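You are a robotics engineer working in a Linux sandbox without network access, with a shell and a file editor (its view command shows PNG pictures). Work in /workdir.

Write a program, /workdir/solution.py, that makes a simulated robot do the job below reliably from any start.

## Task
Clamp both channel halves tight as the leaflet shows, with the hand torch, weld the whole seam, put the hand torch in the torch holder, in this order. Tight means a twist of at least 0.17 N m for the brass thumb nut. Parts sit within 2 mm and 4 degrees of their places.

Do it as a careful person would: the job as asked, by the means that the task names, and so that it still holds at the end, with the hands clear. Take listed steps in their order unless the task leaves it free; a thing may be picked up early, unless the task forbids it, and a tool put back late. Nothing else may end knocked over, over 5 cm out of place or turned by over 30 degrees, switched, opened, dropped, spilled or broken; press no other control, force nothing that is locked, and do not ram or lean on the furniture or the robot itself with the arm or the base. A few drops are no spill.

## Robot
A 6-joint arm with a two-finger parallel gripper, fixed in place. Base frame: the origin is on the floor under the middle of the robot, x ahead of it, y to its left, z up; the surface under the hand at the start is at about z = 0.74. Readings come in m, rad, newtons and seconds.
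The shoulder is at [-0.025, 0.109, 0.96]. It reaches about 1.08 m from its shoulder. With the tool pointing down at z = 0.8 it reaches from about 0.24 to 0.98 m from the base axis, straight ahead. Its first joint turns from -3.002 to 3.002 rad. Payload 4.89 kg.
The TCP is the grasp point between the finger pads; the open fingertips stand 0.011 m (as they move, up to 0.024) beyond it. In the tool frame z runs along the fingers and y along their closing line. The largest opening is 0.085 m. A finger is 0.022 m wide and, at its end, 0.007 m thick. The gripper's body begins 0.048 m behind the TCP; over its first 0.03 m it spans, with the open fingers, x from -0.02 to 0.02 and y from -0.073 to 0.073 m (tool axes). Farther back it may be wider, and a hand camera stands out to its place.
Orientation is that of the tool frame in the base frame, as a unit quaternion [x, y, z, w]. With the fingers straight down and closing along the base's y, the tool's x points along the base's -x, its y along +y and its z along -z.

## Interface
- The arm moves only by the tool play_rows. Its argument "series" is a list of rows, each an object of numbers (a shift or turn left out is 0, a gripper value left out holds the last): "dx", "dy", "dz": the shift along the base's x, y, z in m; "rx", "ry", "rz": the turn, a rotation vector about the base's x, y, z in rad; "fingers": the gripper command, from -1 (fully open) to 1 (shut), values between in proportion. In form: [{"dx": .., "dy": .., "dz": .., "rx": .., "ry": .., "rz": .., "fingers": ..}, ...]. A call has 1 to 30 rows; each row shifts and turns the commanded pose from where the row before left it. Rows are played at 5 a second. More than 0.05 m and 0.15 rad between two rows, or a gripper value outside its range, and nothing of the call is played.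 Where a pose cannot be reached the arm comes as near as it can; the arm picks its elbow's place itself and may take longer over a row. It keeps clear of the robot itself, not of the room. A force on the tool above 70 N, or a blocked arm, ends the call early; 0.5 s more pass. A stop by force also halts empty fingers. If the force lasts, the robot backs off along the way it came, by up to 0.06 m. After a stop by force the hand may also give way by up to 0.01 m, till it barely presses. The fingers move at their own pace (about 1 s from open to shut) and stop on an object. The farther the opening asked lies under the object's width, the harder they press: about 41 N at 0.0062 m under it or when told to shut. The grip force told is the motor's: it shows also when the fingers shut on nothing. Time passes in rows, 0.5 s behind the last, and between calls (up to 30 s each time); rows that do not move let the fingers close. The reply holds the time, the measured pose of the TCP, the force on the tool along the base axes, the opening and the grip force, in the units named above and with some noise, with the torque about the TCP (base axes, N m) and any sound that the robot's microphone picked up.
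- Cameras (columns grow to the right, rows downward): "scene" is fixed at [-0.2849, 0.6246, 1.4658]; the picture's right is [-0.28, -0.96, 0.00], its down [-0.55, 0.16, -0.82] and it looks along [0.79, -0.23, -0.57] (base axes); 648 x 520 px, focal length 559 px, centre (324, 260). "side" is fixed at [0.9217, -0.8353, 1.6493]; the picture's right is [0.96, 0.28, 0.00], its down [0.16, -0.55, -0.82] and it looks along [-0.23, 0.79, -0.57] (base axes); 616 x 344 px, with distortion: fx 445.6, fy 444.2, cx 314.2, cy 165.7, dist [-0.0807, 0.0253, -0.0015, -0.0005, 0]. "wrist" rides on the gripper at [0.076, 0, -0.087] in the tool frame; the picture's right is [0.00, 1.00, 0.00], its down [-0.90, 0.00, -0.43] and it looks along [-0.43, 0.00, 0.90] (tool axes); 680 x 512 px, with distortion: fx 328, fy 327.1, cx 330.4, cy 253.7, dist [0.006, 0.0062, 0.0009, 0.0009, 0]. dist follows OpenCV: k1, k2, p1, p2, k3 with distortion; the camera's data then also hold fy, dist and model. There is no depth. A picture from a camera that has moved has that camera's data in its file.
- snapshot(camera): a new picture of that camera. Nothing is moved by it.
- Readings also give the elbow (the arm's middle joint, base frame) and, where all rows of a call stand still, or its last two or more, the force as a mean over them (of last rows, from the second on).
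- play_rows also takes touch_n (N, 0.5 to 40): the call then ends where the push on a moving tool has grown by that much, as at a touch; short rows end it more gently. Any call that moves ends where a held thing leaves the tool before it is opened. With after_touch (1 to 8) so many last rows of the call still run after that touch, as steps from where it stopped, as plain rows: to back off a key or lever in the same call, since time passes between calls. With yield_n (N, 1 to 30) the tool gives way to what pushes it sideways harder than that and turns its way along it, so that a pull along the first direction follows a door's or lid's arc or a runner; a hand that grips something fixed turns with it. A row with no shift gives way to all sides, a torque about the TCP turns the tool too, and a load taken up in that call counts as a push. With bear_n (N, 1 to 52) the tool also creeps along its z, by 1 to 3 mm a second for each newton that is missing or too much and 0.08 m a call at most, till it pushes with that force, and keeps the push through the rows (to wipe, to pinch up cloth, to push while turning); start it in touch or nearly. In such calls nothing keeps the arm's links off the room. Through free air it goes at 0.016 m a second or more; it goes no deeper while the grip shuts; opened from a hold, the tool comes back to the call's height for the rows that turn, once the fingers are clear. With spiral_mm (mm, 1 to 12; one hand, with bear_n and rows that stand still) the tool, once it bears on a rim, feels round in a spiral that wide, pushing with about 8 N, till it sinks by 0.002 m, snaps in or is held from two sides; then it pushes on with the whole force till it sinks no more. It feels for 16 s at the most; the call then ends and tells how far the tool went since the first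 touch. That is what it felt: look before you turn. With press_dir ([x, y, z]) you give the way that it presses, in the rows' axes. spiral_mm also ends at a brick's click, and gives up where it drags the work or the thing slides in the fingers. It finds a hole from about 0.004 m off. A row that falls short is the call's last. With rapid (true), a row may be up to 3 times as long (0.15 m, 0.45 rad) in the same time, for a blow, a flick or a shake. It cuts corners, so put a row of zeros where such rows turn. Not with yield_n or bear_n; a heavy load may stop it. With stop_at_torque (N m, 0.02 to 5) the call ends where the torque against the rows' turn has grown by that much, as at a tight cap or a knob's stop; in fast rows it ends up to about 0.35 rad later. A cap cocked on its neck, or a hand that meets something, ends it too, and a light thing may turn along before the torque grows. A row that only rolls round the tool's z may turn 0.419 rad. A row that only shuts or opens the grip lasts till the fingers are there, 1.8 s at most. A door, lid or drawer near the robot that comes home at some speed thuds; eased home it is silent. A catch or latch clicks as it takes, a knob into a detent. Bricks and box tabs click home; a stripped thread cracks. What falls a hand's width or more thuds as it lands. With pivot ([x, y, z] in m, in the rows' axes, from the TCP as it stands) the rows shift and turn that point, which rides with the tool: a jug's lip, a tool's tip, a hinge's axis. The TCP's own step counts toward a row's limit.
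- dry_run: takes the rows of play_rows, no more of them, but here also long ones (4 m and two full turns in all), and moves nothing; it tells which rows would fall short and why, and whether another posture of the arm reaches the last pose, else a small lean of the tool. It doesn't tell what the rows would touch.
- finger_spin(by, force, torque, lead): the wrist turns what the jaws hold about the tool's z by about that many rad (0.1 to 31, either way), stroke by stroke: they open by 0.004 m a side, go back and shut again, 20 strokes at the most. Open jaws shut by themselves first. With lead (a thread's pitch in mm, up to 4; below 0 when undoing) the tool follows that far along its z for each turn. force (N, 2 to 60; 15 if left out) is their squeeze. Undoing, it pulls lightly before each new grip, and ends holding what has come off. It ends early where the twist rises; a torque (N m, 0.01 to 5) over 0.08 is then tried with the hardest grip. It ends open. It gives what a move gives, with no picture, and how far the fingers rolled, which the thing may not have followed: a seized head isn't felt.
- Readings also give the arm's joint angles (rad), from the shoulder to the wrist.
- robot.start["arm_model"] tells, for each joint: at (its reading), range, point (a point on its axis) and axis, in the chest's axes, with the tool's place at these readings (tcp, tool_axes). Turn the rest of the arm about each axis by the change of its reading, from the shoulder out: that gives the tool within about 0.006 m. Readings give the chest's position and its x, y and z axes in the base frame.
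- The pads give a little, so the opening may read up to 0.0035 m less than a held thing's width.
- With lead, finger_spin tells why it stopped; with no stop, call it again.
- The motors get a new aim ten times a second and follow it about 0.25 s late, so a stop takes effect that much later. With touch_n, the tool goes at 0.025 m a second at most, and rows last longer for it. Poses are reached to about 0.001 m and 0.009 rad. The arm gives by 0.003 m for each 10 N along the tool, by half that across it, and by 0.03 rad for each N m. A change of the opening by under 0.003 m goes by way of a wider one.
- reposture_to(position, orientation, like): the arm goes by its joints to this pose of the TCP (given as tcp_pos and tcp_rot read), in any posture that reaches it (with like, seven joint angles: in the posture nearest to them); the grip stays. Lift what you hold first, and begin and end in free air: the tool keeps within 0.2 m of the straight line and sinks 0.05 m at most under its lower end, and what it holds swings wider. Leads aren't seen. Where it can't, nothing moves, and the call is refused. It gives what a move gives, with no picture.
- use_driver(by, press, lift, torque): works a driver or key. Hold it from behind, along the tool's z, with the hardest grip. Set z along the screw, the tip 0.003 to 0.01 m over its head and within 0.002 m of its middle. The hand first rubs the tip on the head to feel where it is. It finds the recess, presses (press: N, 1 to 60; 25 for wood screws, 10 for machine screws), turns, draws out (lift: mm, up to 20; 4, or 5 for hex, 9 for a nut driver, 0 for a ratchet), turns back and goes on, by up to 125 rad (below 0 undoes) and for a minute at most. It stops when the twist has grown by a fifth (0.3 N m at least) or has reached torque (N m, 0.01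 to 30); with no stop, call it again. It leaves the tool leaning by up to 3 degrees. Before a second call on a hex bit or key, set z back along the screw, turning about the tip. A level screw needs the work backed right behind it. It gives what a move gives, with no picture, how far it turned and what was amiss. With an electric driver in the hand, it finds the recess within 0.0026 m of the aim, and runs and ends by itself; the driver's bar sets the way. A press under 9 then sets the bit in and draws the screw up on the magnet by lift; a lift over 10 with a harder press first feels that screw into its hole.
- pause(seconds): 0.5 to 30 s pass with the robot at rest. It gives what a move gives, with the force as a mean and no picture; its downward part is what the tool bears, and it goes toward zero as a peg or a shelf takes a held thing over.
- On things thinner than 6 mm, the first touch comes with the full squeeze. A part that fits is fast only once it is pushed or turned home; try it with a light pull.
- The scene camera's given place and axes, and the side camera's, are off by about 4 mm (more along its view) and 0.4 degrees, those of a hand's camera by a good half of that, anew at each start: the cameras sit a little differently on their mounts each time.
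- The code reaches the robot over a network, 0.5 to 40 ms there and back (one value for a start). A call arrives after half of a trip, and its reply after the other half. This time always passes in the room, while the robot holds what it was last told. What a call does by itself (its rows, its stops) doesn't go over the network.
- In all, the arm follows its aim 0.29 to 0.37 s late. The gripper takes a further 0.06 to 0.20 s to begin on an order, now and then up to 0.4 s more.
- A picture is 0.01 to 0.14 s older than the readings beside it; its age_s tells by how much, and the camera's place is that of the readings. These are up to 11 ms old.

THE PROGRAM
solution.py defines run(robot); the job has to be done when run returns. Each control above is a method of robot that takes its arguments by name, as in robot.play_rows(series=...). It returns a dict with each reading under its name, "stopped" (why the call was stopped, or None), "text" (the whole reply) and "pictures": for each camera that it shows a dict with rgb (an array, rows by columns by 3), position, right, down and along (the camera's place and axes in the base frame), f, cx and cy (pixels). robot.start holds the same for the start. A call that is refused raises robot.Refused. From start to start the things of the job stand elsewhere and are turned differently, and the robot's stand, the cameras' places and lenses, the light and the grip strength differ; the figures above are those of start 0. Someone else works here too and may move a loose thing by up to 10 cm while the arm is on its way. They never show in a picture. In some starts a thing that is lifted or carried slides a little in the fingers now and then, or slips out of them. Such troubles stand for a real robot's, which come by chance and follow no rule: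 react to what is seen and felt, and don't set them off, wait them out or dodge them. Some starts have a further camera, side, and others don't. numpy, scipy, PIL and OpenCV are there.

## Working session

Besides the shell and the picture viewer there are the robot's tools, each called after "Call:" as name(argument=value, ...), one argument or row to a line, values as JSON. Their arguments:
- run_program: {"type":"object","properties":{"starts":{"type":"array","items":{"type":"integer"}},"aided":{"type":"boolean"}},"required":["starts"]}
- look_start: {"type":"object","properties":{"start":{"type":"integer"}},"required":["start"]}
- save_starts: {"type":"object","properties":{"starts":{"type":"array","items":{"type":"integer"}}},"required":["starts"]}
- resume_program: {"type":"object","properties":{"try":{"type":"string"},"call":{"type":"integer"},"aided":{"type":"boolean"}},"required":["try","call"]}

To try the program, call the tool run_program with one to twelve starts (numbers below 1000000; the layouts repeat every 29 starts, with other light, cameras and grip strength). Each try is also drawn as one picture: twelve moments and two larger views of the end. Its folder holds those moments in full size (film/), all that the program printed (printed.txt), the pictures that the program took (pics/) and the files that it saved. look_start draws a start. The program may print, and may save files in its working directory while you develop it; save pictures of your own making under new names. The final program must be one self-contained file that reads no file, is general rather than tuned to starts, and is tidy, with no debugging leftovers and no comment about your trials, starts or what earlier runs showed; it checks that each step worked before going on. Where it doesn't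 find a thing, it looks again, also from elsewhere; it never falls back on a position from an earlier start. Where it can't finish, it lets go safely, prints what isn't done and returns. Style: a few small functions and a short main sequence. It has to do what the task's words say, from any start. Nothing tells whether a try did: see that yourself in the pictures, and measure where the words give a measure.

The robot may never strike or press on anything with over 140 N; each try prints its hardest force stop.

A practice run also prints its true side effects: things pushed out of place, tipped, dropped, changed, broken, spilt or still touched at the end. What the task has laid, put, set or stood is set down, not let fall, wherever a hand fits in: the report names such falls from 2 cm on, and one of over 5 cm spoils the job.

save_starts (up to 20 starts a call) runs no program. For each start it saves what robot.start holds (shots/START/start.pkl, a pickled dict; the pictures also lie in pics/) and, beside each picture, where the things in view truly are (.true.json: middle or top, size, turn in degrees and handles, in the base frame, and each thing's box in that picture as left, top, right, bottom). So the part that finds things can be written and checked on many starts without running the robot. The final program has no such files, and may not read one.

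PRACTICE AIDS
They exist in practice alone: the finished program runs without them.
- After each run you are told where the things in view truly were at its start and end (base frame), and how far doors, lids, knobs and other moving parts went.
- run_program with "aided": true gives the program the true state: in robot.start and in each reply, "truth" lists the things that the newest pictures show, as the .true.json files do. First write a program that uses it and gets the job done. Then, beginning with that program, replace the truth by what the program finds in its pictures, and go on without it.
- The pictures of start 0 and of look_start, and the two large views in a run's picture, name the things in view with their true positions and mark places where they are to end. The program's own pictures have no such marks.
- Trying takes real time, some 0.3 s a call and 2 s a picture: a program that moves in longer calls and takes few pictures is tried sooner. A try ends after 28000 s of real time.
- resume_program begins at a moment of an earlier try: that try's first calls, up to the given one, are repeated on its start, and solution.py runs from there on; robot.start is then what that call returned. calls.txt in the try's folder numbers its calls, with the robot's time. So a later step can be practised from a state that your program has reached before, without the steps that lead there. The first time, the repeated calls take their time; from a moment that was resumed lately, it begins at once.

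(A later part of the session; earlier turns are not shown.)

```bash
cd /workdir && cat src/d_arm.py src/e_parts.py
```

```text
# ---------------------------------------------------------------- the arm

def hand_pose(at, yaw, lean=(0, 0, 0)):
    """The tool pointing down with its camera behind the given heading, then leaned by a rotation vector."""
    return pose(at, lean) @ spin("z", yaw) @ DOWN


def yaw_and_lean(tool):
    axis = np.cross((0, 0, -1), tool[:3, 2])
    lean = axis / (norm(axis) + 1e-12) * np.arctan2(norm(axis), -tool[2, 2])
    return heading(pose(turn=-lean) @ tool @ DOWN), lean


class Arm:
    """The robot's controls, in the jig's frame."""

    def __init__(self, robot):
        self.robot, self.reply = robot, robot.start
        self.frame, self.mount, self.tint = shift(z=BENCH_HEIGHT), np.zeros(6), 1
        model = robot.start["arm_model"]
        joints, side = 1000 * np.array(model["point"]), np.array(model["axis"][1])
        flat = joints - np.outer(joints @ side, side)
        self.root = 1000 * np.array(robot.start["chest position"]) + joints[0]
        self.offset = (joints[6] - joints[0]) @ side
        self.upper, self.fore = norm(flat[3] - flat[1]), norm(flat[4] - flat[3])
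        self.flange = abs((1000 * np.array(model["tcp"]) - joints[5]) @ model["axis"][6])
        self.wrist = abs((joints[6] - joints[4]) @ model["axis"][5])
        self.told_aim = self.frame @ self.pose
        self.lens = inv(self.told_aim) @ camera_pose(robot.start["pictures"]["wrist"])
        self.held = None

    @property
    def aim(self):
        """The pose that the arm was last told to hold."""
        return inv(self.frame) @ self.told_aim

    @property
    def pose(self):
        reading = pose(1000 * np.array(self.reply["tcp_pos"]), Rotation.from_quat(self.reply["tcp_rot"]).as_rotvec())
        return inv(self.frame) @ reading

    @property
    def opening(self):
        return 1000 * self.reply["gripper_width"]

    @property
    def force(self):
        return np.array(self.reply.get("mean force", self.reply["contact_force"])) @ self.frame[:3, :3]

    def bearing(self, point):
        """The direction from the robot to a point, in degrees."""
        way = point - apply(inv(self.frame), self.root)
        return np.degrees(np.arctan2(way[1], way[0]))

    def easy_yaw(self, point):
        """The hand's yaw over a point that leaves the last joint in the middle of its range."""
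        return self.bearing(point) - 10

    def links(self, tool, spare=6):
        """Points along the wrist and forearm at this pose, or None where it is out of reach."""
        tool = self.frame @ tool
        centre = tool[:3, 3] - self.flange * tool[:3, 2] - self.root
        if norm(centre[:2]) < 280:
            return None
        swing = np.arctan2(centre[1], centre[0]) - np.arcsin(self.offset / norm(centre[:2]))
        ahead, side = spin("z", np.degrees(swing))[:3, :2].T
        axis = np.cross(tool[:3, 2], side)
        if norm(axis) < 0.35:
            return None
        axis /= norm(axis)
        joint = centre - self.wrist * axis
        out, up = joint @ ahead, joint[2]
        span = np.hypot(out, up)
        if not 260 < span < self.upper + self.fore - spare or axis @ tool[:3, 0] > np.cos(np.radians(9)):
            return None
        rise = np.arctan2(up, out) + np.arccos((span ** 2 + self.upper ** 2 - self.fore ** 2) / (2 * span * self.upper))
        elbow = self.upper * (np.cos(rise) * ahead + (0, 0, np.sin(rise)))
        points = np.vstack([np.linspace(centre, joint, 3), np.linspace(joint - self.offset * side, elbow, 6)])
        return apply(inv(self.frame), self.root + points)

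    def call(self, control, **arguments):
        """Use a control that leaves the arm wherever it ends."""
        self.reply = getattr(self.robot, control)(**arguments)
        self.told_aim = self.frame @ self.pose
        return self.reply["stopped"]

    def line(self, start, goal, step=40, turn=7.5):
        """Poses along a straight line, turning the way that the last joint allows."""
        ends = []
        for tool in (start, goal):
            yaw, lean = yaw_and_lean(tool)
            middle = self.easy_yaw(tool[:3, 3])
            ends.append(np.r_[tool[:3, 3], middle + wrap(yaw - middle), lean])
        change = ends[1] - ends[0]
        if abs(wrap(change[3])) < 20:
            change[3] = wrap(change[3])
        count = int(max(norm(change[:3]) / step, (abs(change[3]) + np.degrees(norm(change[4:]))) / turn)) + 1
        return [hand_pose(v[:3], v[3], v[4:]) for v in ends[0] + np.outer(np.arange(1, count + 1) / count, change)]

    def follow(self, poses, rest=0, opening=None, **options):
        """Play a path from the present aim on. Returns why it was stopped, if it was."""
        path = [self.told_aim] + [self.frame @ p for p in poses]
        path += path[-1:] * rest
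        steps = [np.r_[(b[:3, 3] - a[:3, 3]) / 1000, turn_of(b @ inv(a))] for a, b in zip(path, path[1:])]
        rows = [dict(zip(("dx", "dy", "dz", "rx", "ry", "rz"), map(float, step))) for step in steps]
        if opening is not None:
            rows[0]["fingers"] = float(np.clip(1 - 2 * opening / 85, -1, 1))
        for i in range(0, len(rows), 30):
            if self.call("play_rows", series=rows[i:i + 30], **options):
                return self.reply["stopped"]
        if "bear_n" not in options:
            miss = difference(self.told_aim, path[-1])
            self.told_aim = nudged(path[-1], miss * (0.5 if rest and poses and not options else 0))
        return None

    def move(self, goal, step=40, **options):
        return self.follow(self.line(self.aim, goal, step), **options)

    def fingers(self, opening):
        self.follow([], 1, opening)

    def align(self, goal):
        """Go to a pose in free air, and correct it a few times by what is measured."""
        for _ in range(4):
            if self.move(goal, 10, rest=1):
                raise Trouble("the hand met something")
            LOG("align", difference(self.pose, goal))
            if (abs(difference(self.pose, goal)) < (0.6, 0.6, 1, 0.5, 0.5, 0.22)).all():
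                return

    def look(self):
        picture = self.robot.snapshot(camera="wrist")["pictures"]["wrist"]
        view = View(picture, self.frame @ self.pose, self.lens, self.opening)
        view.gain = view.gain * self.tint
        return view.place(self.frame, self.mount)


@functools.lru_cache(None)
def hand_points(opening, step):
    return np.vstack([skin(finger_boxes(opening)[i::3], s) for i, s in enumerate((step / 2, step, 1.5 * step))]
                     + [skin(PALM + CAMERA_BODY, 2 * step)])


def near(boxes, point, radius):
    places, halves = np.array([b[0] for b in boxes]).reshape(-1, 4, 4), np.array([b[1] for b in boxes]).reshape(-1, 3)
    out = abs(np.einsum("bi,bij->bj", point - places[:, :3, 3], places[:, :3, :3])) - halves
    return list(itertools.compress(boxes, norm(np.maximum(out, 0), axis=1) < radius))


def room_at(arm, tool, points, boxes, spare=6):
    """The least gap between the boxes and the arm with these points in its hand; -1000 out of reach."""
    links = arm.links(tool, spare)
    if links is None:
        return -1000
    placed = apply(tool, points)
    low, high = placed.min(0), placed.max(0)
    close = near(boxes, (low + high) / 2, norm(high - low) / 2 + 30)
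    return min(distance(placed, close).min(), distance(links, ROOM + TORCH_AT_REST[:2] + [BENCH]).min() - 70)


HEIGHTS = (0, 55, 70, 85, 105, 140, 190, 240, 290, 330)
CROSSINGS = [(450, -200), (250, -200), (0, -170), (-250, -120), (210, 0)]


def raised(arm, tool, height):
    """The pose lifted to a height, and drawn toward the robot as far as the reach demands."""
    back = -spin("z", arm.bearing(tool[:3, 3]))[:3, 0]
    poses = [shift(*pull * back) @ shift(z=max(0, height - tool[2, 3])) @ tool for pull in range(0, 200, 10)]
    return next((p for p in poses if arm.links(p, 2) is not None), poses[0])


def routes(arm, start, goal):
    """Ways from one pose to another, the low and short ones first. Corners: start, back, up, across, down."""
    ways, hub = [], apply(inv(arm.frame), arm.root)
    for height, back in itertools.product(HEIGHTS, (0, 45) if tilt_of(start) < 172 else (0,)):
        first, last = raised(arm, start @ shift(z=-back), height), raised(arm, goal, height)
        places = CROSSINGS + [(first[:2, 3] + last[:2, 3]) / 2 * (1 - k) + k * hub[:2] for k in (0.15, 0.3)]
        vias = [[]] + [[shift(*place - p[:2, 3], max(first[2, 3], last[2, 3]) - p[2, 3]) @ p]
                       for place in places for p in (first, last)]
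        for via in vias:
            way = [start, start @ shift(z=-back), first] + via + [last, goal]
            length = norm(np.diff([p[:3, 3] for p in way], axis=0), axis=1).sum()
            ways.append((length + 4 * height + 30 * len(via) + back, len(ways), way))
    return [way for _, _, way in sorted(ways)]


def travel(arm, goal, boxes, opening=None, rest=0):
    """Go to a pose through free air: up, across and down, no higher than need be."""
    start = arm.aim
    points = hand_points(round(max(arm.opening, opening or 0)), 16)
    if arm.held:
        points = np.vstack([points, apply(arm.held.grip, skin(arm.held.shape.solids, 10))])

    def room(tool):
        return room_at(arm, tool, points, boxes + [BENCH], 0)

    ends = [max(room(p) - 1.5, -100) for p in (start, goal)]
    for margin, way in itertools.product((10, 3), routes(arm, start, goal)):
        needs = np.minimum(margin, [ends[0]] * 2 + [margin] * (len(way) - 4) + [ends[1]])
        legs = [leg for leg in zip(way, way[1:], needs) if not np.allclose(leg[0], leg[1])]
        checks = [(p, need) for a, b, need in legs for p in arm.line(a, b, 1.5 * margin, 0.6 * margin)]
        if all(room(p) > need for first in (3, 1, 0, 2) for p, need in checks[first::4]):
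            pace = 4 * margin
            if arm.follow([p for a, b, _ in legs for p in arm.line(a, b, pace)] or [goal], rest, opening):
                raise Trouble(f"stopped on the way: {arm.reply['stopped']}")
            return
    raise Unreachable("no free way")


def viewpoint(arm, points, boxes, slant, span, yaws=range(0, 360, 30)):
    """The handiest free pose from which the camera sees the points from this far and this obliquely."""
    target, now = points.mean(0), arm.pose
    hand, fingers = hand_points(85, 16), finger_boxes(85) + PALM[:2]
    outward = spin("z", arm.bearing(target))[:3, 1]
    options = []
    for yaw, tilt, extra, aslant in itertools.product(yaws, (0, 12, 24), (0, 50, 110), (0, 12, -12)):
        ray = spin("z", yaw) @ spin("y", 90 - slant - aslant)
        eye = target - (span + extra) * ray[:3, 0]
        tool = hand_pose(eye, yaw, -np.radians(tilt) * outward) @ shift(*-LENS[:3, 3])
        local = apply(inv(tool @ LENS), points)
        seen = ((abs(local[:, :2] / local[:, 2:]) < (0.93, 0.7)).all(1)
                & ~hidden(points, eye, moved(tool, fingers) + near(boxes, (target + eye) / 2, span)))
        turning = abs(wrap(yaw - arm.bearing(target)) - wrap(yaw_and_lean(now)[0] - arm.bearing(now[:3, 3])))
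        options.append((400 * (1 - seen.mean()) + tilt + 0.5 * extra + abs(aslant) + 0.15 * turning, len(options), tool))
    for _, _, tool in sorted(options):
        if arm.links(tool, 15) is not None and room_at(arm, tool, hand, boxes + [BENCH]) > 18:
            return tool
    raise Unreachable("no place to look from")


def look_from(arm, tool, boxes, opening=85):
    travel(arm, tool, boxes, opening, rest=2)
    return arm.look()


def camera_at(arm, x, y, z, yaw=90, tilt=0):
    """The pose that puts the camera here, drawn toward the robot as far as the reach demands."""
    lean = spin("z", yaw)[:3, 1] * -np.radians(tilt)
    back = -spin("z", arm.bearing(np.array([x, y, z])))[:3, 0]
    for pull in sorted(range(-150, 400, 10), key=abs):
        tool = hand_pose((x, y, z) + pull * back, yaw, lean) @ shift(*-LENS[:3, 3])
        if arm.links(tool, 15) is not None:
            return tool
    raise Unreachable("no place to look from")


CLUTTER = [box(-600, 600, -400, 365, 0, 50)]


def sight_jig(arm):
    """The jig's rough pose by the scene camera; while that is unsure, the hand moves off and looks too."""
    start, sightings = arm.aim, []
    for swing in (0, 25, -25, 50, -50):
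        if swing:
            arm.move(spin("z", swing) @ shift(z=60) @ start, rest=2)
            sightings.append(spot_jig(arm.look()))
        picture = arm.robot.snapshot(camera="scene")["pictures"]["scene"]
        sightings.append(spot_jig(View(picture).place(arm.frame, np.zeros(6))))
        score, where = max(sightings, key=lambda sighting: sighting[0])
        if score > 0.72:
            return where
    raise Trouble("the jig is not in sight")


def find_jig(arm):
    """Move the working frame onto the jig and calibrate the hand's camera on it. Returns the views."""
    arm.frame = arm.frame @ sight_jig(arm)
    boxes = STATION + CLUTTER
    views = [look_from(arm, camera_at(arm, 60, -100, 370), boxes)]
    arm.frame, arm.mount = calibrate(views, arm.frame @ spot_jig(views[0])[1], arm.mount, COARSE)
    for x, y, z, yaw, tilt in ((90, -60, 230, 90, 0), (90, 0, 230, 180, 0), (0, -160, 230, 90, 25),
                               (-90, -60, 230, 90, 0), (-90, 0, 230, 0, 0)):
        views.append(look_from(arm, camera_at(arm, x, y, z, yaw, tilt), boxes))
    arm.frame, arm.mount = calibrate(views, arm.frame, np.zeros(6), SEARCH + FINE[-1:])
    LOG("jig", agreement(JIG_SHAPE, np.eye(4), views, FITTINGS[:4]), arm.mount)
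    if agreement(JIG_SHAPE, np.eye(4), views, FITTINGS[:4]) < 0.5:
        raise Trouble("the jig's outline does not fit the pictures")
    arm.tint = white_balance(views)
    for view in views:
        view.gain = view.gain * arm.tint
    return views


# ---------------------------------------------------------------- the loose parts

SHEET = 3.0
ALONG_X = spin("z", 90) @ spin("x", 90)
L_PROFILE = [(-27.5, -16), (27.5, -16), (27.5, 16), (27.5 - SHEET, 16), (27.5 - SHEET, SHEET - 16), (-27.5, SHEET - 16)]
COPPER = Shape("copper backing bar", [prism(oblong(100, 10), -5, 5)], [box(-100, 100, -10, 10, -5, 5)],
               is_copper, 1, (200, 20, 16), [np.eye(4), spin("x", 90)], steepest=0.7)
BAR = Shape("hold-down bar", [prism(oblong(120, 11), -6, 6)]
            + [prism(circle(4.5, x), -6, 6, rims_only=True) for x in (STUD_X, -STUD_X)],
            [box(-120, 120, -11, 11, -6, 6)], is_blue, 2, (240, 22, 12), [np.eye(4), spin("x", 90)])
STOP = Shape("side stop", [prism(oblong(30, 7), -7.5, 7.5, 1.5)]
             + [prism(circle(3.7, x), -15.5, -8.5, 0.8, coloured=False) for x in (HOLE_X, -HOLE_X)],
             [box(-30, 30, -7, 7, -7.5, 7.5), box(17, 23, -3, 3, -15.5, -7.5), box(-23, -17, -3, 3, -15.5, -7.5)],
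             is_yellow, 2, (60, 14, 16), [spin("x", a) for a in (0, 90, -90, 180)])
HALF = Shape("channel half", [prism(L_PROFILE, -85, 85, where=ALONG_X)],
             [box(-85, 85, -27.5, 27.5, -16, SHEET - 16), box(-85, 85, 27.5 - SHEET, 27.5, -16, 16)],
             is_steel, 2, (170, 55, 3), [spin("z", a) @ spin("x", b) for a in (0, 180) for b in (0, -90)])
NUT = Shape("thumb nut", [prism(circle(10.6, count=32), -2.6, 8.6, 1.5), prism(circle(7.5, count=24), -9, -3, 1.5),
                          prism(circle(4, count=24), -9, 9, rims_only=True)],
            drum(10.6, -2.6, 8.6) + drum(7.5, -9, -2), is_yellow, 4, (21, 21, 13),
            [np.eye(4), spin("x", 180)] + [spin("z", a) @ spin("y", 90) for a in range(0, 360, 45)])
KINDS = (COPPER, BAR, HALF, STOP, NUT)


class Part:
    """A loose part: where it is, the views that show it there, and the place on the jig that it fills."""

    def __init__(self, shape, where, views=()):
        self.shape, self.where, self.views, self.place = shape, where, list(views), None
        self.grip, self.grasp, self.is_sure, self.is_stuck = None, None, False, False

    @property
    def boxes(self):
        return moved(self.where, self.shape.solids)

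    @property
    def at(self):
        return self.where[:3, 3]


def boxes_of(parts, but=None):
    return [b for part in parts if part is not but for b in part.boxes]


def obstacles(parts, but=None):
    return STATION + boxes_of(parts, but)


def covered(view, boxes, grow):
    """A mask of the picture's pixels that the boxes cover."""
    mask = np.zeros(view.rgb.shape[:2], np.uint8)
    for one in boxes:
        points = skin([one], max(one[1]) / 4)
        local = apply(inv(view.pose), points)
        points = points[(local[:, 2] > 5) & (norm(local[:, :2], axis=1) < 2.5 * local[:, 2])]
        if len(points) > 2:
            cv2.fillConvexPoly(mask, cv2.convexHull(view.project(points).round().astype(np.int32)), 1)
    return cv2.dilate(mask, np.ones((2 * grow + 1, 2 * grow + 1), np.uint8)) > 0


SURE = 0.72
CELL = 2.0
GRID = np.stack(np.meshgrid(np.arange(-580, 580, CELL), np.arange(-420, 360, CELL)), -1)
SCREENS = ROOM + TORCH_AT_REST + HOLDER[1:]


def evidence(shape, views, known, height):
    """A map at this height: how much the views show the shape's colour where no known part explains it."""
    total, weight = np.zeros(GRID.shape[:2]), np.zeros(GRID.shape[:2])
    points = np.dstack([GRID, np.full(GRID.shape[:2], height)])
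    for view in views:
        usable = ~covered(view, view.hand + SCREENS, 3)
        share = shape.colour(view.rgb * view.gain) * usable * ~covered(view, boxes_of(known), 2)
        looks = sample(np.dstack([share, usable]).astype(np.float32), view.project(points))
        nearness = (300 / norm(points - view.eye, axis=2)) ** 4
        total += looks[..., 0] * nearness
        weight += looks[..., 1] * nearness
    return (total / (weight + 0.02)).astype(np.float32)


def best_spot(shape, shown, height):
    """Where the shape's footprint best fits the map: the match, and a level pose."""
    length, width, _ = shape.footprint
    _, _, stats, _ = cv2.connectedComponentsWithStats((shown > 0.4).astype(np.uint8))
    size = int(length / 2 / CELL) + 6
    cells = np.stack(np.meshgrid(*[np.arange(-size, size + 1) * CELL] * 2), -1)
    best = (0, None)
    for yaw in range(0, 180, 180 if length == width else max(3, 500 // length)):
        gap = (abs(cells @ spin("z", yaw)[:2, :2]) - (length / 2, width / 2)).max(-1)
        inside, rim = gap <= 0, (gap > 3) & (gap < 9)
        kernel = inside / inside.sum() - 0.6 * rim / rim.sum()
        for x, y, w, h, area in stats[1:]:
            if area * CELL ** 2 > 0.25 * length * width:
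                score = cv2.filter2D(shown[y:y + h, x:x + w], -1, kernel, borderType=cv2.BORDER_CONSTANT)
                row, column = np.unravel_index(score.argmax(), score.shape)
                if score.max() > best[0]:
                    best = (score.max(), shift(*GRID[y + row, x + column], height) @ spin("z", yaw))
    return best


def settled(shape, where, parts=()):
    """The pose let down on to what the station and the seated parts have under it."""
    points = apply(where, shape.points)
    floor = np.zeros(len(points))
    for place, half in JIG + RACKS + HOLDER[:1] + boxes_of(p for p in parts if p.place and p.shape is not NUT):
        over = (abs(points[:, :2] - place[:2, 3]) < np.maximum(half[:2] - 4, 2)).all(1)
        floor[over] = np.maximum(floor[over], place[2, 3] + half[2])
    return shift(z=(floor - points[:, 2]).max()) @ where


def screens(point, parts, but=None):
    """The boxes that may hide a thing at this point."""
    shrunk = [(where, half - 0.6) for where, half in near(JIG + RACKS, point, 40) + near(boxes_of(parts, but), point, 150)]
    return SCREENS + shrunk


def best_views(views, shape, where, others, most):
    points = apply(where, shape.points[::5])
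    worth = [v.sees(points, others).mean() ** 2 / norm(v.eye - where[:3, 3]) for v in views]
    return [views[i] for i in np.argsort(worth)[::-1][:most] if worth[i] > 0]


def identify(shape, spot, views, parts, but=None):
    """Try each way that the shape can rest or lean at this spot. Returns the best one's agreement and pose."""
    others = screens(spot[:3, 3], parts, but)
    solid = JIG + RACKS + [BENCH] + boxes_of(parts, but)
    views = best_views(views, shape, spot, others, 4)
    if not views:
        return 0, spot

    def rated(guess, looseness, passes, doubt=0):
        where = fit(shape, guess, views, looseness, others, passes)
        sunk = -distance(apply(where, shape.points), solid).min()
        return agreement(shape, where, views, others) - doubt - 0.3 * ramp(sunk, 2, 6), where

    def ranked(rated_poses):
        return sorted(rated_poses, key=lambda t: -t[0])

    guesses = [settled(shape, spot @ rest, parts) for rest in shape.rests]
    guesses += [shift(z=-8) @ g for g in guesses if apply(g, shape.points)[:, 2].min() > 11]
    tried = ranked(rated(g, LEVEL, SEARCH[1:]) for g in guesses)
    tried = ranked(tried + [rated(where, FREE, SEARCH[2:] + FINE[1:], 0.07) for _, where in tried[:2]])
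    if tried[0][0] < SURE and apply(guesses[0], shape.points)[:, 2].min() > 2:
        leans = [spin(axis, a) for axis in "xy" for a in (15, -15)] if len(shape.rests) < 5 else [np.eye(4)]
        tried += [rated(spot @ lean @ rest, FREE, SEARCH, 0.07) for lean in leans for rest in shape.rests]
    return ranked(tried)[0]


def sightings(shape, views, parts, height):
    """The poses, with their agreement, of what has the shape's colour and size at about this height."""
    shown = evidence(shape, views, [p for p in parts if p.shape.colour is shape.colour], height)
    for _ in range(shape.count + 2):
        match, spot = best_spot(shape, shown, height)
        if match < 0.3:
            return
        yield identify(shape, spot, views, parts)
        gap = (abs((GRID - spot[:2, 3]) @ spot[:2, :2]) - np.array(shape.footprint[:2]) / 2).max(-1)
        shown[gap < 3] = 0


def missing(parts, shape):
    return shape.count - sum(part.shape is shape for part in parts)


def discover(parts, views):
    """Add the parts that the views show and the list lacks; doubtful ones only when no height shows better."""
    doubtful = []

    def add(shape, score, where):
        overlap = distance(apply(where, shape.points), boxes_of(p for p in parts if p.shape is shape)) < 1
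        if missing(parts, shape) and overlap.mean() < 0.3:
            parts.append(Part(shape, where, views))
            parts[-1].is_sure = score > SURE and tilt_of(where) < 0.1 and not shape.is_round

    for lift, shape in itertools.product((0, 14, 28, 42), KINDS):
        for score, where in sightings(shape, views, parts, shape.footprint[2] + lift) if missing(parts, shape) else ():
            LOG("discover", shape.name, lift, score, where[:3, 3], heading(where), tilt_of(where))
            if score > SURE:
                add(shape, score, where)
            elif score > 0.52:
                doubtful.append((shape, score, where))
            if not missing(parts, shape):
                break
    for sighting in sorted(doubtful, key=lambda t: -t[1]):
        add(*sighting)


def still_there(part, parts, views):
    """Refine the part's pose in new views. False if they show that it has gone or moved."""
    others = screens(part.at, parts, part)
    views = best_views(views, part.shape, part.where, others, 3)
    if sum(visible_edges(v, part.shape, part.where, others)[3].sum() for v in views) < 25:
        return True
    where = fit(part.shape, part.where, views, LEVEL, others, SEARCH[1:])
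    miss, score = difference(where, part.where), agreement(part.shape, where, views, others)
    LOG("still there", part.shape.name, miss, score)
    if score < 0.5 or norm(miss[:3]) > 4 or abs(miss[5]) > 3 + 12 * part.shape.is_round:
        return False
    if part.place is None:
        part.where = where
    return True


ROUNDS = [[(-300, -70, 90), (-300, -300, 90), (0, -300, 90), (250, -260, 90), (450, -200, 90), (450, -40, 90),
           (220, -20, 90), (0, 30, 90)],
          [(-150, 0, 180), (-400, -180, 150), (-150, -400, 90), (150, -400, 90), (480, -300, 60), (520, 40, 120),
           (200, 120, 30), (60, 140, 90), (60, -100, 0)]]


def places_near(arm, point):
    """Three poses from which the camera sees the bench around a point, from different sides."""
    ring = np.c_[circle(70, *point[:2], 8), np.full(8, 20)]
    for yaws in ((60, 90, 120), (150, 180, 210), (30, 0, -30)):
        with contextlib.suppress(Unreachable):
            yield viewpoint(arm, ring, STATION + CLUTTER, 20, 260, yaws)


def places_over(arm, spots):
    for x, y, yaw in spots:
        with contextlib.suppress(Unreachable):
            yield camera_at(arm, x, y, 350, yaw)


def survey(arm, parts, views=(), around=None):
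    """Look over the bench and bring the list of parts up to date; from more places while one is missing."""
    views = list(views)
    rounds = [places_over(arm, spots) for spots in ROUNDS]
    for tools in rounds if around is None else [places_near(arm, around)] + rounds:
        for tool in tools:
            with contextlib.suppress(Unreachable):
                views.append(look_from(arm, tool, STATION + CLUTTER))
        parts[:] = [part for part in parts if part.place or still_there(part, parts, views)]
        discover(parts, views)
        if not any(missing(parts, shape) for shape in KINDS):
            return


def inspect(arm, parts, part):
    """Look at a part from near by to see how it lies: from two sides unless it plainly stands upright."""
    yaws, length = np.arange(0, 360, 30), part.shape.footprint[0]
    for slant in () if part.is_sure else (38, 20):
        points = apply(part.where, part.shape.points[::9])
        tool = viewpoint(arm, points, obstacles(parts), slant, 160 + length / 4, yaws)
        part.views.append(look_from(arm, tool, obstacles(parts)))
        flat = shift(*part.at) @ spin("z", heading(part.where))
        score, where = identify(part.shape, flat, part.views, parts, part)
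        others = screens(part.at, parts, part)
        views = best_views(part.views, part.shape, part.where, others, 4)
        refined = fit(part.shape, part.where, views, FREE, others, SEARCH[2:])
        if agreement(part.shape, refined, views, others) - 0.07 > score:
            score, where = agreement(part.shape, refined, views, others) - 0.07, refined
        LOG("inspect", part.shape.name, where[:3, 3], tilt_of(where), score)
        if score < 0.45 or agreement(part.shape, where, part.views[-1:], others) < 0.35:
            parts.remove(part)
            raise Trouble(f"the {part.shape.name} is not where it was")
        part.where = where
        if score > 0.75 and tilt_of(where) < 0.1 and len(part.views) > 1:
            break
        yaws = yaws[abs(wrap(yaws - yaw_and_lean(tool)[0])) > 70]
    part.is_sure = True
```

```bash
cd /workdir && cat src/f_grasp.py src/g_hand.py src/h_jig.py
```

```text
# ---------------------------------------------------------------- choosing a grasp

class Grasp:
    """A way to hold a shape: the tool's pose in the shape's frame and the width between the pads.

    The hand may come in askew, as "reach" tells; the closing pads then rock the part square.
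    """

    def __init__(self, hold, width, cost, roll=0):
        pads = shift(z=tip_reach(width) - 6)
        self.hold, self.width, self.cost = hold, width, cost + 4 * abs(roll)
        self.reach = hold @ pads @ spin("x", roll) @ inv(pads)


def pinches(frames, width, depths, offsets, pitches, cost=0, rolls=(0,)):
    """Grasps that close along each frame's y. The first depth and offset are the ones liked best."""
    return [Grasp(frame @ spin("z", flip) @ spin("y", pitch) @ DOWN @ shift(offset, 0, depth - tip_reach(width)),
                  width, cost + 3 * abs(depth - depths[0]) + abs(offset - offsets[0]), roll)
            for frame, flip, depth, offset, pitch, roll in itertools.product(
                frames, (0, 180), depths, offsets, pitches, rolls)]


PITCHES = (0, 12, -12, 24, -24, 36, -36)
ROLLS = (0, 10, -10, 20, -20)
ALL_ROUND = range(-180, 180, 9)
SIDES = [spin("x", 90), spin("x", -90)]
GRASPS = {
    COPPER: pinches([np.eye(4)], 20, (3,), (6, 0, 30, 50), PITCHES) + pinches(SIDES, 10, (0,), (0, 30), PITCHES),
    BAR: pinches([np.eye(4)], 22, (3.5, 0), (14, 0, 35, 55), PITCHES) + pinches(SIDES, 12, (0,), (0, 30), PITCHES),
    HALF: (pinches([shift(0, 27.5 - SHEET / 2, 16)], SHEET, (14, 9), (0, 18, -18, 40, -40), PITCHES)
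           + pinches([shift(0, -27.5, SHEET / 2 - 16) @ spin("x", 90)], SHEET, (14,), (0, 18, -18), PITCHES)),
    STOP: (pinches([np.eye(4), spin("x", 180)], 14, (5, 1.5, -2), (0, 8, -8, 16, -16), PITCHES)
           + pinches([shift(x) for x in (0, 12, -12, 22, -22)], 14, (5,), (0,), PITCHES + (48, -48), 31, ROLLS)
           + pinches(SIDES, 15, (4.5, 1, -2), (0, 3, -3), PITCHES)
           + pinches([spin("z", 90)], 60, (5, 1.5, -2), (0, 4, -4, 8, -8), ALL_ROUND, 25)),
    NUT: (pinches([shift(z=3) @ spin("z", a) for a in range(0, 180, 15)], 22, (5, 2, 0), (0, 4, -4), ALL_ROUND)
          + pinches([spin("z", a) @ spin("x", 90) for a in range(0, 360, 15)], 18, (5, 1, -2), (0, 4, -4), (0,), 20)),
}


def clearance(arm, tool, opening, boxes, backs):
    """The least gap around the hand as it comes in to this pose along its fingers."""
    gap = 1e3
    for back in backs:
        gap = min(gap, room_at(arm, tool @ shift(z=-back), hand_points(opening, 6), boxes))
        if gap < 0.5:
            break
    return gap


def best_opening(arm, shape, where, hold, width, boxes):
    """The gap that the hand has around a part held like this, and the opening that leaves the most."""
    tool = where @ hold
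    shut = clearance(arm, tool, width, boxes + [BENCH], [0])
    if shut < 0.5:
        return shut, width
    around = boxes + moved(where, shape.solids)
    return max((min(clearance(arm, tool, opening, around, (0, 15, 35, HOVER)), 3 * shut), opening)
               for opening in np.minimum(width + np.array([5, 9, 16]), 85))


HOVER = 60


def options(arm, shape, where, boxes, price):
    """The grasps that the hand can take on a part, with their openings: the better ones first."""
    queue = []
    for grasp in GRASPS[shape]:
        tool = where @ grasp.reach
        if tilt_of(tool) > 128 and abs(tool[2, 1]) < 0.6 and price(grasp) is not None:
            yaw, lean = yaw_and_lean(tool)
            awkward = 15 * norm(lean) + 40 * abs(tool[2, 1]) + abs(wrap(yaw - arm.bearing(where[:3, 3]))) / 40
            heapq.heappush(queue, (grasp.cost + price(grasp) + awkward, len(queue), grasp, None))
    while queue:
        cost, index, grasp, opening = heapq.heappop(queue)
        if opening is not None:
            yield grasp, opening
            continue
        gap, opening = best_opening(arm, shape, where, grasp.reach, grasp.width, boxes)
        if gap > 0.8:
            heapq.heappush(queue, (cost + 15 * max(0, 3.5 - gap), index, grasp, opening))


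def if_square(grasp):
    """The price of a grasp for fitting a part: only those from straight above will do."""
    return 0 if tilt_of(grasp.hold) > 179 and grasp.cost <= 30 else None


def lie(shape, where):
    """How a part comes to lie (0 upright, 1 on its side, 2 upside down) and by how many degrees it misses that."""
    way = round(tilt_of(where) / 90)
    return way, max(abs(tilt_of(where) - 90 * way), 0 if shape.is_round else 57 * abs(where[2, 0]))


@functools.lru_cache(None)
def landing(shape, grasp):
    """The most upright way to set a part down from this grasp: its price and pose on the bare bench.

    A long part that stands on its narrow side is set down leaning, so that it tips on to its broad one.
    """
    hand, choices = hand_points(grasp.width, 16), []
    leans = [("y", a, 13 if shape.is_round else 7) for a in range(-51, 52, 3)]
    for axis, degrees, allowed in leans + [("x", a, 45) for a in (47, -47) if shape.footprint[0] > 100]:
        where = spin(axis, degrees) @ DOWN @ inv(grasp.hold)
        way, miss = lie(shape, where)
        where[:3, 3] = 0, 0, -(shape.points @ where[2, :3]).min()
        heights = apply(where @ grasp.hold, hand)[:, 2] - np.where(hand[:, 2] < -40, 5, 1.2)
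        if miss < allowed and heights.min() > 0:
            choices.append((100 * way + 2 * miss + 0.2 * abs(degrees), len(choices), where))
    price, _, where = min(choices, default=(None, 0, None))
    return price, where


SPOTS = [np.array([x, y, 0]) for x in range(-360, 441, 40) for y in range(-300, -120, 30)]


def free_pose(arm, part, grasp, boxes):
    """A pose on the bench to set the part down in, from which it can be taken on; and the opening for it."""
    shape, (price, landed) = part.shape, landing(part.shape, grasp)
    hub = apply(inv(arm.frame), arm.root)
    gaps = distance(np.array(SPOTS), boxes)
    costs = [norm(s - part.at) + 6 * max(0, 110 - gap) + 2 * max(0, abs(norm((s - hub)[:2]) - 580) - 110)
             for s, gap in zip(SPOTS, gaps)]
    now = yaw_and_lean(part.where @ grasp.hold)[0]

    def onward(next_grasp):
        if price < 100:
            return if_square(next_grasp)
        then = landing(shape, next_grasp)[0]
        return then if then is not None and then // 100 < price // 100 else None

    poses = (shift(*SPOTS[i]) @ spin("z", now + turn) @ landed
             for i in np.argsort(costs)[:25] for turn in (0, 45, -45, 90, -90, 135, -135, 180))
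    fits = ((where, *best_opening(arm, shape, where, grasp.hold, grasp.width, boxes))
            for where in poses if distance(apply(where, shape.points), boxes).min() > 22)
    for where, _, opening in itertools.islice((f for f in fits if f[1] > 2.2), 24):
        if next(options(arm, shape, at_rest(shape, where), boxes, onward), None):
            return where, opening
    raise Unreachable(f"no free place for the {shape.name}")


def at_rest(shape, where):
    """The pose into which a part rocks when it is let go."""
    axis = np.cross(where[:3, 2], (0, 0, 1))
    rock = np.radians(tilt_of(where) - 90 * lie(shape, where)[0]) * axis / (norm(axis) + 1e-9)
    return settled(shape, nudged(where, np.r_[0, 0, 0, np.degrees(rock)]))


# ---------------------------------------------------------------- picking and placing

def grip(arm, part, grasp, run_in):
    """Come in along the fingers and close them on a part."""
    tool = part.where @ grasp.reach
    arm.align(tool @ shift(z=-run_in))
    if arm.move(tool, 5, touch_n=10):
        raise Trouble(f"the fingers met something by the {part.shape.name}")
    LOG("at grasp", difference(arm.pose, tool), arm.force)
    part.grip, part.grasp = inv(arm.pose) @ tool @ inv(grasp.hold), grasp
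    part.grip[1, 3] = inv(grasp.hold)[1, 3]
    arm.fingers(0)
    arm.held, part.views, part.place, part.is_sure = part, [], None, False
    check_held(arm)


def pick(arm, parts, part, grasp, opening):
    """Look once more from just above, grip the part and lift it."""
    view = look_from(arm, part.where @ grasp.reach @ shift(z=-HOVER), obstacles(parts), opening)
    if not still_there(part, parts, [view]):
        raise Trouble(f"the {part.shape.name} has moved")
    grip(arm, part, grasp, 22)
    arm.follow(arm.line(arm.aim, shift(z=10) @ arm.aim, 5) + [shift(z=10) @ arm.aim @ shift(z=-12)], 1)
    LOG("lifted", arm.opening, arm.force, arm.reply["grasp_force"])
    check_held(arm)


def is_held(arm):
    return abs(arm.opening - arm.held.grasp.width + 0.5) < min(3, 0.55 * arm.held.grasp.width)


def check_held(arm):
    if not is_held(arm):
        raise Trouble(f"the {arm.held.shape.name} is not in the fingers")


def pose_in_fingers(shape, expected, view):
    """The agreement and pose of a held part that may have shifted along the pads, sunk or pitched between them.

    The frame is level, with y along the closing line. A nut mirrors what is around it, so only its edges count.
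    """
    shifting, sagging = np.array([3, 0.5, 0.001, 0.001, 0.001, 1]), np.array([0.3, 0.5, 3, 0.001, 3, 1])
    tried = [fit(shape, shift(x) @ expected, [view], shifting, (), FINE) for x in (0, 1.5, -1.5, 4, -4, 8, -8)]
    tried += [fit(shape, nudged(expected, np.array([0, 0, -sink, 0, pitch, 0])), [view], sagging, (), FINE)
              for sink, pitch in itertools.product((0, 2, 4, 7), (0, 4, -4, 12, -12, 24, -24))]
    tried += [] if shape.is_round else [fit(shape, expected, [view], sagging)]
    tests = (False,) if shape.is_round else (True, False)
    doubts = [abs(difference(found, expected)) @ (0.02, 0.02, 0.02, 0, 0.006, 0) for found in tried]
    scores = [agreement(shape, found, [view], (), tests) - doubt for found, doubt in zip(tried, doubts)]
    return max(scores), tried[np.argmax(scores)]


def carry(arm, parts, where):
    """Take the held part to a pose in the air, and measure how it lies in the fingers there."""
    part = arm.held
    travel(arm, where @ inv(part.grip), obstacles(parts, part), rest=2)
    check_held(arm)
    view = arm.look()
    level = shift(*arm.pose[:3, 3]) @ spin("z", yaw_and_lean(arm.pose)[0])
    expected = inv(level) @ arm.pose @ part.grip
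    score, found = pose_in_fingers(part.shape, expected, view.place(arm.frame @ level, arm.mount))
    LOG("in hand", difference(found, expected), score)
    if score > 0.4:
        part.grip = inv(arm.pose) @ level @ found


def release(arm, opening):
    """Open the fingers and draw them back."""
    part, arm.held = arm.held, None
    part.where = arm.pose @ part.grip
    arm.fingers(opening)
    arm.move(arm.aim @ shift(z=-HOVER), 15, rest=2)


def set_down(arm, parts, where, opening):
    """Lower the held part till it touches the bench, let go and see where it has come to rest."""
    part = arm.held
    carry(arm, parts, shift(z=14) @ where)
    arm.move(shift(z=-6) @ where @ inv(part.grip), 2, touch_n=4)
    LOG("set down", difference(arm.pose @ part.grip, where), arm.force)
    release(arm, opening)
    part.where = at_rest(part.shape, part.where)
    part.views = [arm.look()]
    inspect(arm, parts, part)


def restage(arm, parts, part):
    """Move a part to a free place on the bench, turning it toward upright on the way."""
    boxes = obstacles(parts, part)
    choices = options(arm, part.shape, part.where, boxes, lambda grasp: landing(part.shape, grasp)[0])
    for grasp, opening in itertools.islice(choices, 5):
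        with contextlib.suppress(Unreachable):
            where, wide = free_pose(arm, part, grasp, boxes)
            LOG("restage", part.shape.name, part.at, tilt_of(part.where), "lean", np.degrees(yaw_and_lean(part.where @ grasp.reach)[1]), grasp.cost, grasp.width, opening, "to", where[:3, 3], tilt_of(where))
            pick(arm, parts, part, grasp, opening)
            break
    else:
        raise Trouble(f"the {part.shape.name} cannot be reached")
    set_down(arm, parts, where, wide)


def direct_grasp(arm, parts, part, goals):
    """A grasp that suits both the part where it lies and one of its goals, or None."""
    boxes = obstacles(parts, part)
    choices = options(arm, part.shape, part.where, boxes, if_square) if tilt_of(part.where) < 25 else ()
    for grasp, opening in itertools.islice(choices, 12):
        if goals is None:
            return grasp, opening, None, None
        for goal in sorted(goals, key=lambda g: abs(wrap(yaw_and_lean(g @ grasp.hold)[0] - arm.bearing(g[:3, 3])))):
            gap, wide = best_opening(arm, part.shape, goal, grasp.hold, grasp.width, boxes)
            if gap > 0.5:
                return grasp, opening, goal, wide
    return None


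def lies_on_jig(part):
    return part.place is None and (abs(apply(part.where, part.shape.points)[:, :2]) < PLATE[1][:2] - 4).all(1).any()


def fetch(arm, parts, shape, goals):
    """Clear the jig, then take a free part in a grasp that suits a goal. Returns that goal and the opening there."""
    free = [part for part in parts if part.shape is shape and part.place is None]
    if not free:
        raise Trouble(f"no {shape.name} is in sight")
    part = min(free, key=lambda p: norm(p.at) - 1e3 * lies_on_jig(p))
    for stray in sorted(parts, key=lambda p: -p.at[2]):
        if stray is not part and lies_on_jig(stray):
            inspect(arm, parts, stray)
            restage(arm, parts, stray)
    inspect(arm, parts, part)
    for _ in range(6):
        plan = direct_grasp(arm, parts, part, goals)
        if plan:
            pick(arm, parts, part, *plan[:2])
            return plan[2:]
        restage(arm, parts, part)
    raise Trouble(f"the {shape.name} cannot be brought upright")


# ---------------------------------------------------------------- setting up the jig

class Place:
    """Where a part belongs on the jig, and from how high above it the part has to be guided in."""

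    def __init__(self, shape, where, rim):
        self.shape, self.where, self.rim = shape, where, rim
        self.goals = [where] if shape is HALF else [where, where @ spin("z", 180)]


NUT_SEAT = 39
PLACES = ([Place(COPPER, shift(z=10), 10)]
          + [Place(STOP, shift(0, HOLE_Y * j, 22.5), 8) for j in (1, -1)]
          + [Place(HALF, shift(0, 27.5 * j, 31) @ spin("z", 90 - 90 * j), 15) for j in (1, -1)]
          + [Place(BAR, shift(0, STUD_Y * j, 24), 20) for j in (1, -1)]
          + [Place(NUT, shift(STUD_X * i, STUD_Y * j, NUT_SEAT), 8) for j in (1, -1) for i in (1, -1)])


def height_over(arm, goal):
    """How far the held part is above its goal, the give of the arm aside."""
    return (arm.pose @ arm.held.grip)[2, 3] - goal[2, 3]


def feel_in(arm, goal, rim, spiral):
    """Bear the held part on its place and feel round till it sinks in."""
    arm.align(shift(z=rim + 2) @ goal @ inv(arm.held.grip))
    return arm.follow([], 5, bear_n=10, spiral_mm=spiral)


def lay_against_stop(arm, goal, rim, spiral):
    """Lower a channel half clear of its stop, draw it out against the stop and let it down."""
    outward = 2.5 * goal[:3, 1]
    arm.align(shift(*-outward) @ shift(z=rim + 3) @ goal @ inv(arm.held.grip))
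    if not arm.move(shift(z=1.5 - rim) @ arm.aim, 3, touch_n=5):
        arm.move(shift(*1.6 * outward) @ arm.aim, 1, touch_n=3)
        arm.move(shift(z=-8) @ arm.aim, 1, touch_n=6)
    LOG("laid", difference(arm.pose @ arm.held.grip, goal))
    if height_over(arm, goal) > 1.5:
        arm.follow([], 5, bear_n=8, spiral_mm=spiral)


def check_seated(arm, parts, part, goal):
    """Make sure by looking that a part sits in its place; from a second side too if in doubt."""
    views, others = [arm.look()], screens(goal[:3, 3], parts, part)
    for _ in range(2):
        where = fit(part.shape, goal, views, LEVEL, others, SEARCH[2:])
        free = fit(part.shape, where, views, np.array([5, 5, 5, 0.3, 3, 3]), others, FINE)
        miss, score = difference(where, goal), agreement(part.shape, where, views, others)
        LOG("seated", miss, score, difference(free, goal))
        if score > 0.6 and norm(miss[:2]) < 1.7 and abs(miss[5]) < 2 and abs(free[2, 3] - goal[2, 3]) < 1.8:
            part.where = where
            return
        yaws = yaw_and_lean(arm.pose)[0] + np.array([90, -90, 60, -60])
        tool = viewpoint(arm, apply(goal, part.shape.points[::9]), obstacles(parts), 35, 200, yaws)
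        views.append(look_from(arm, tool, obstacles(parts)))
    raise Trouble(f"the {part.shape.name} does not sit in its place")


def install(arm, parts, place):
    """Fetch a part and seat it on the jig."""
    goal, opening = fetch(arm, parts, place.shape, place.goals)
    part, guide = arm.held, lay_against_stop if place.shape is HALF else feel_in
    for spiral in (3, 6):
        carry(arm, parts, shift(z=place.rim + 7) @ goal)
        guide(arm, goal, place.rim, spiral)
        LOG("guided", difference(arm.pose @ part.grip, goal), arm.force)
        check_held(arm)
        if height_over(arm, goal) < (1.8 if place.shape is HALF else 3):
            release(arm, opening)
            check_seated(arm, parts, part, goal)
            part.place = place
            return
        arm.move(shift(z=place.rim + 7 - height_over(arm, goal)) @ arm.aim, 5)
    raise Trouble(f"the {place.shape.name} does not go in")
```

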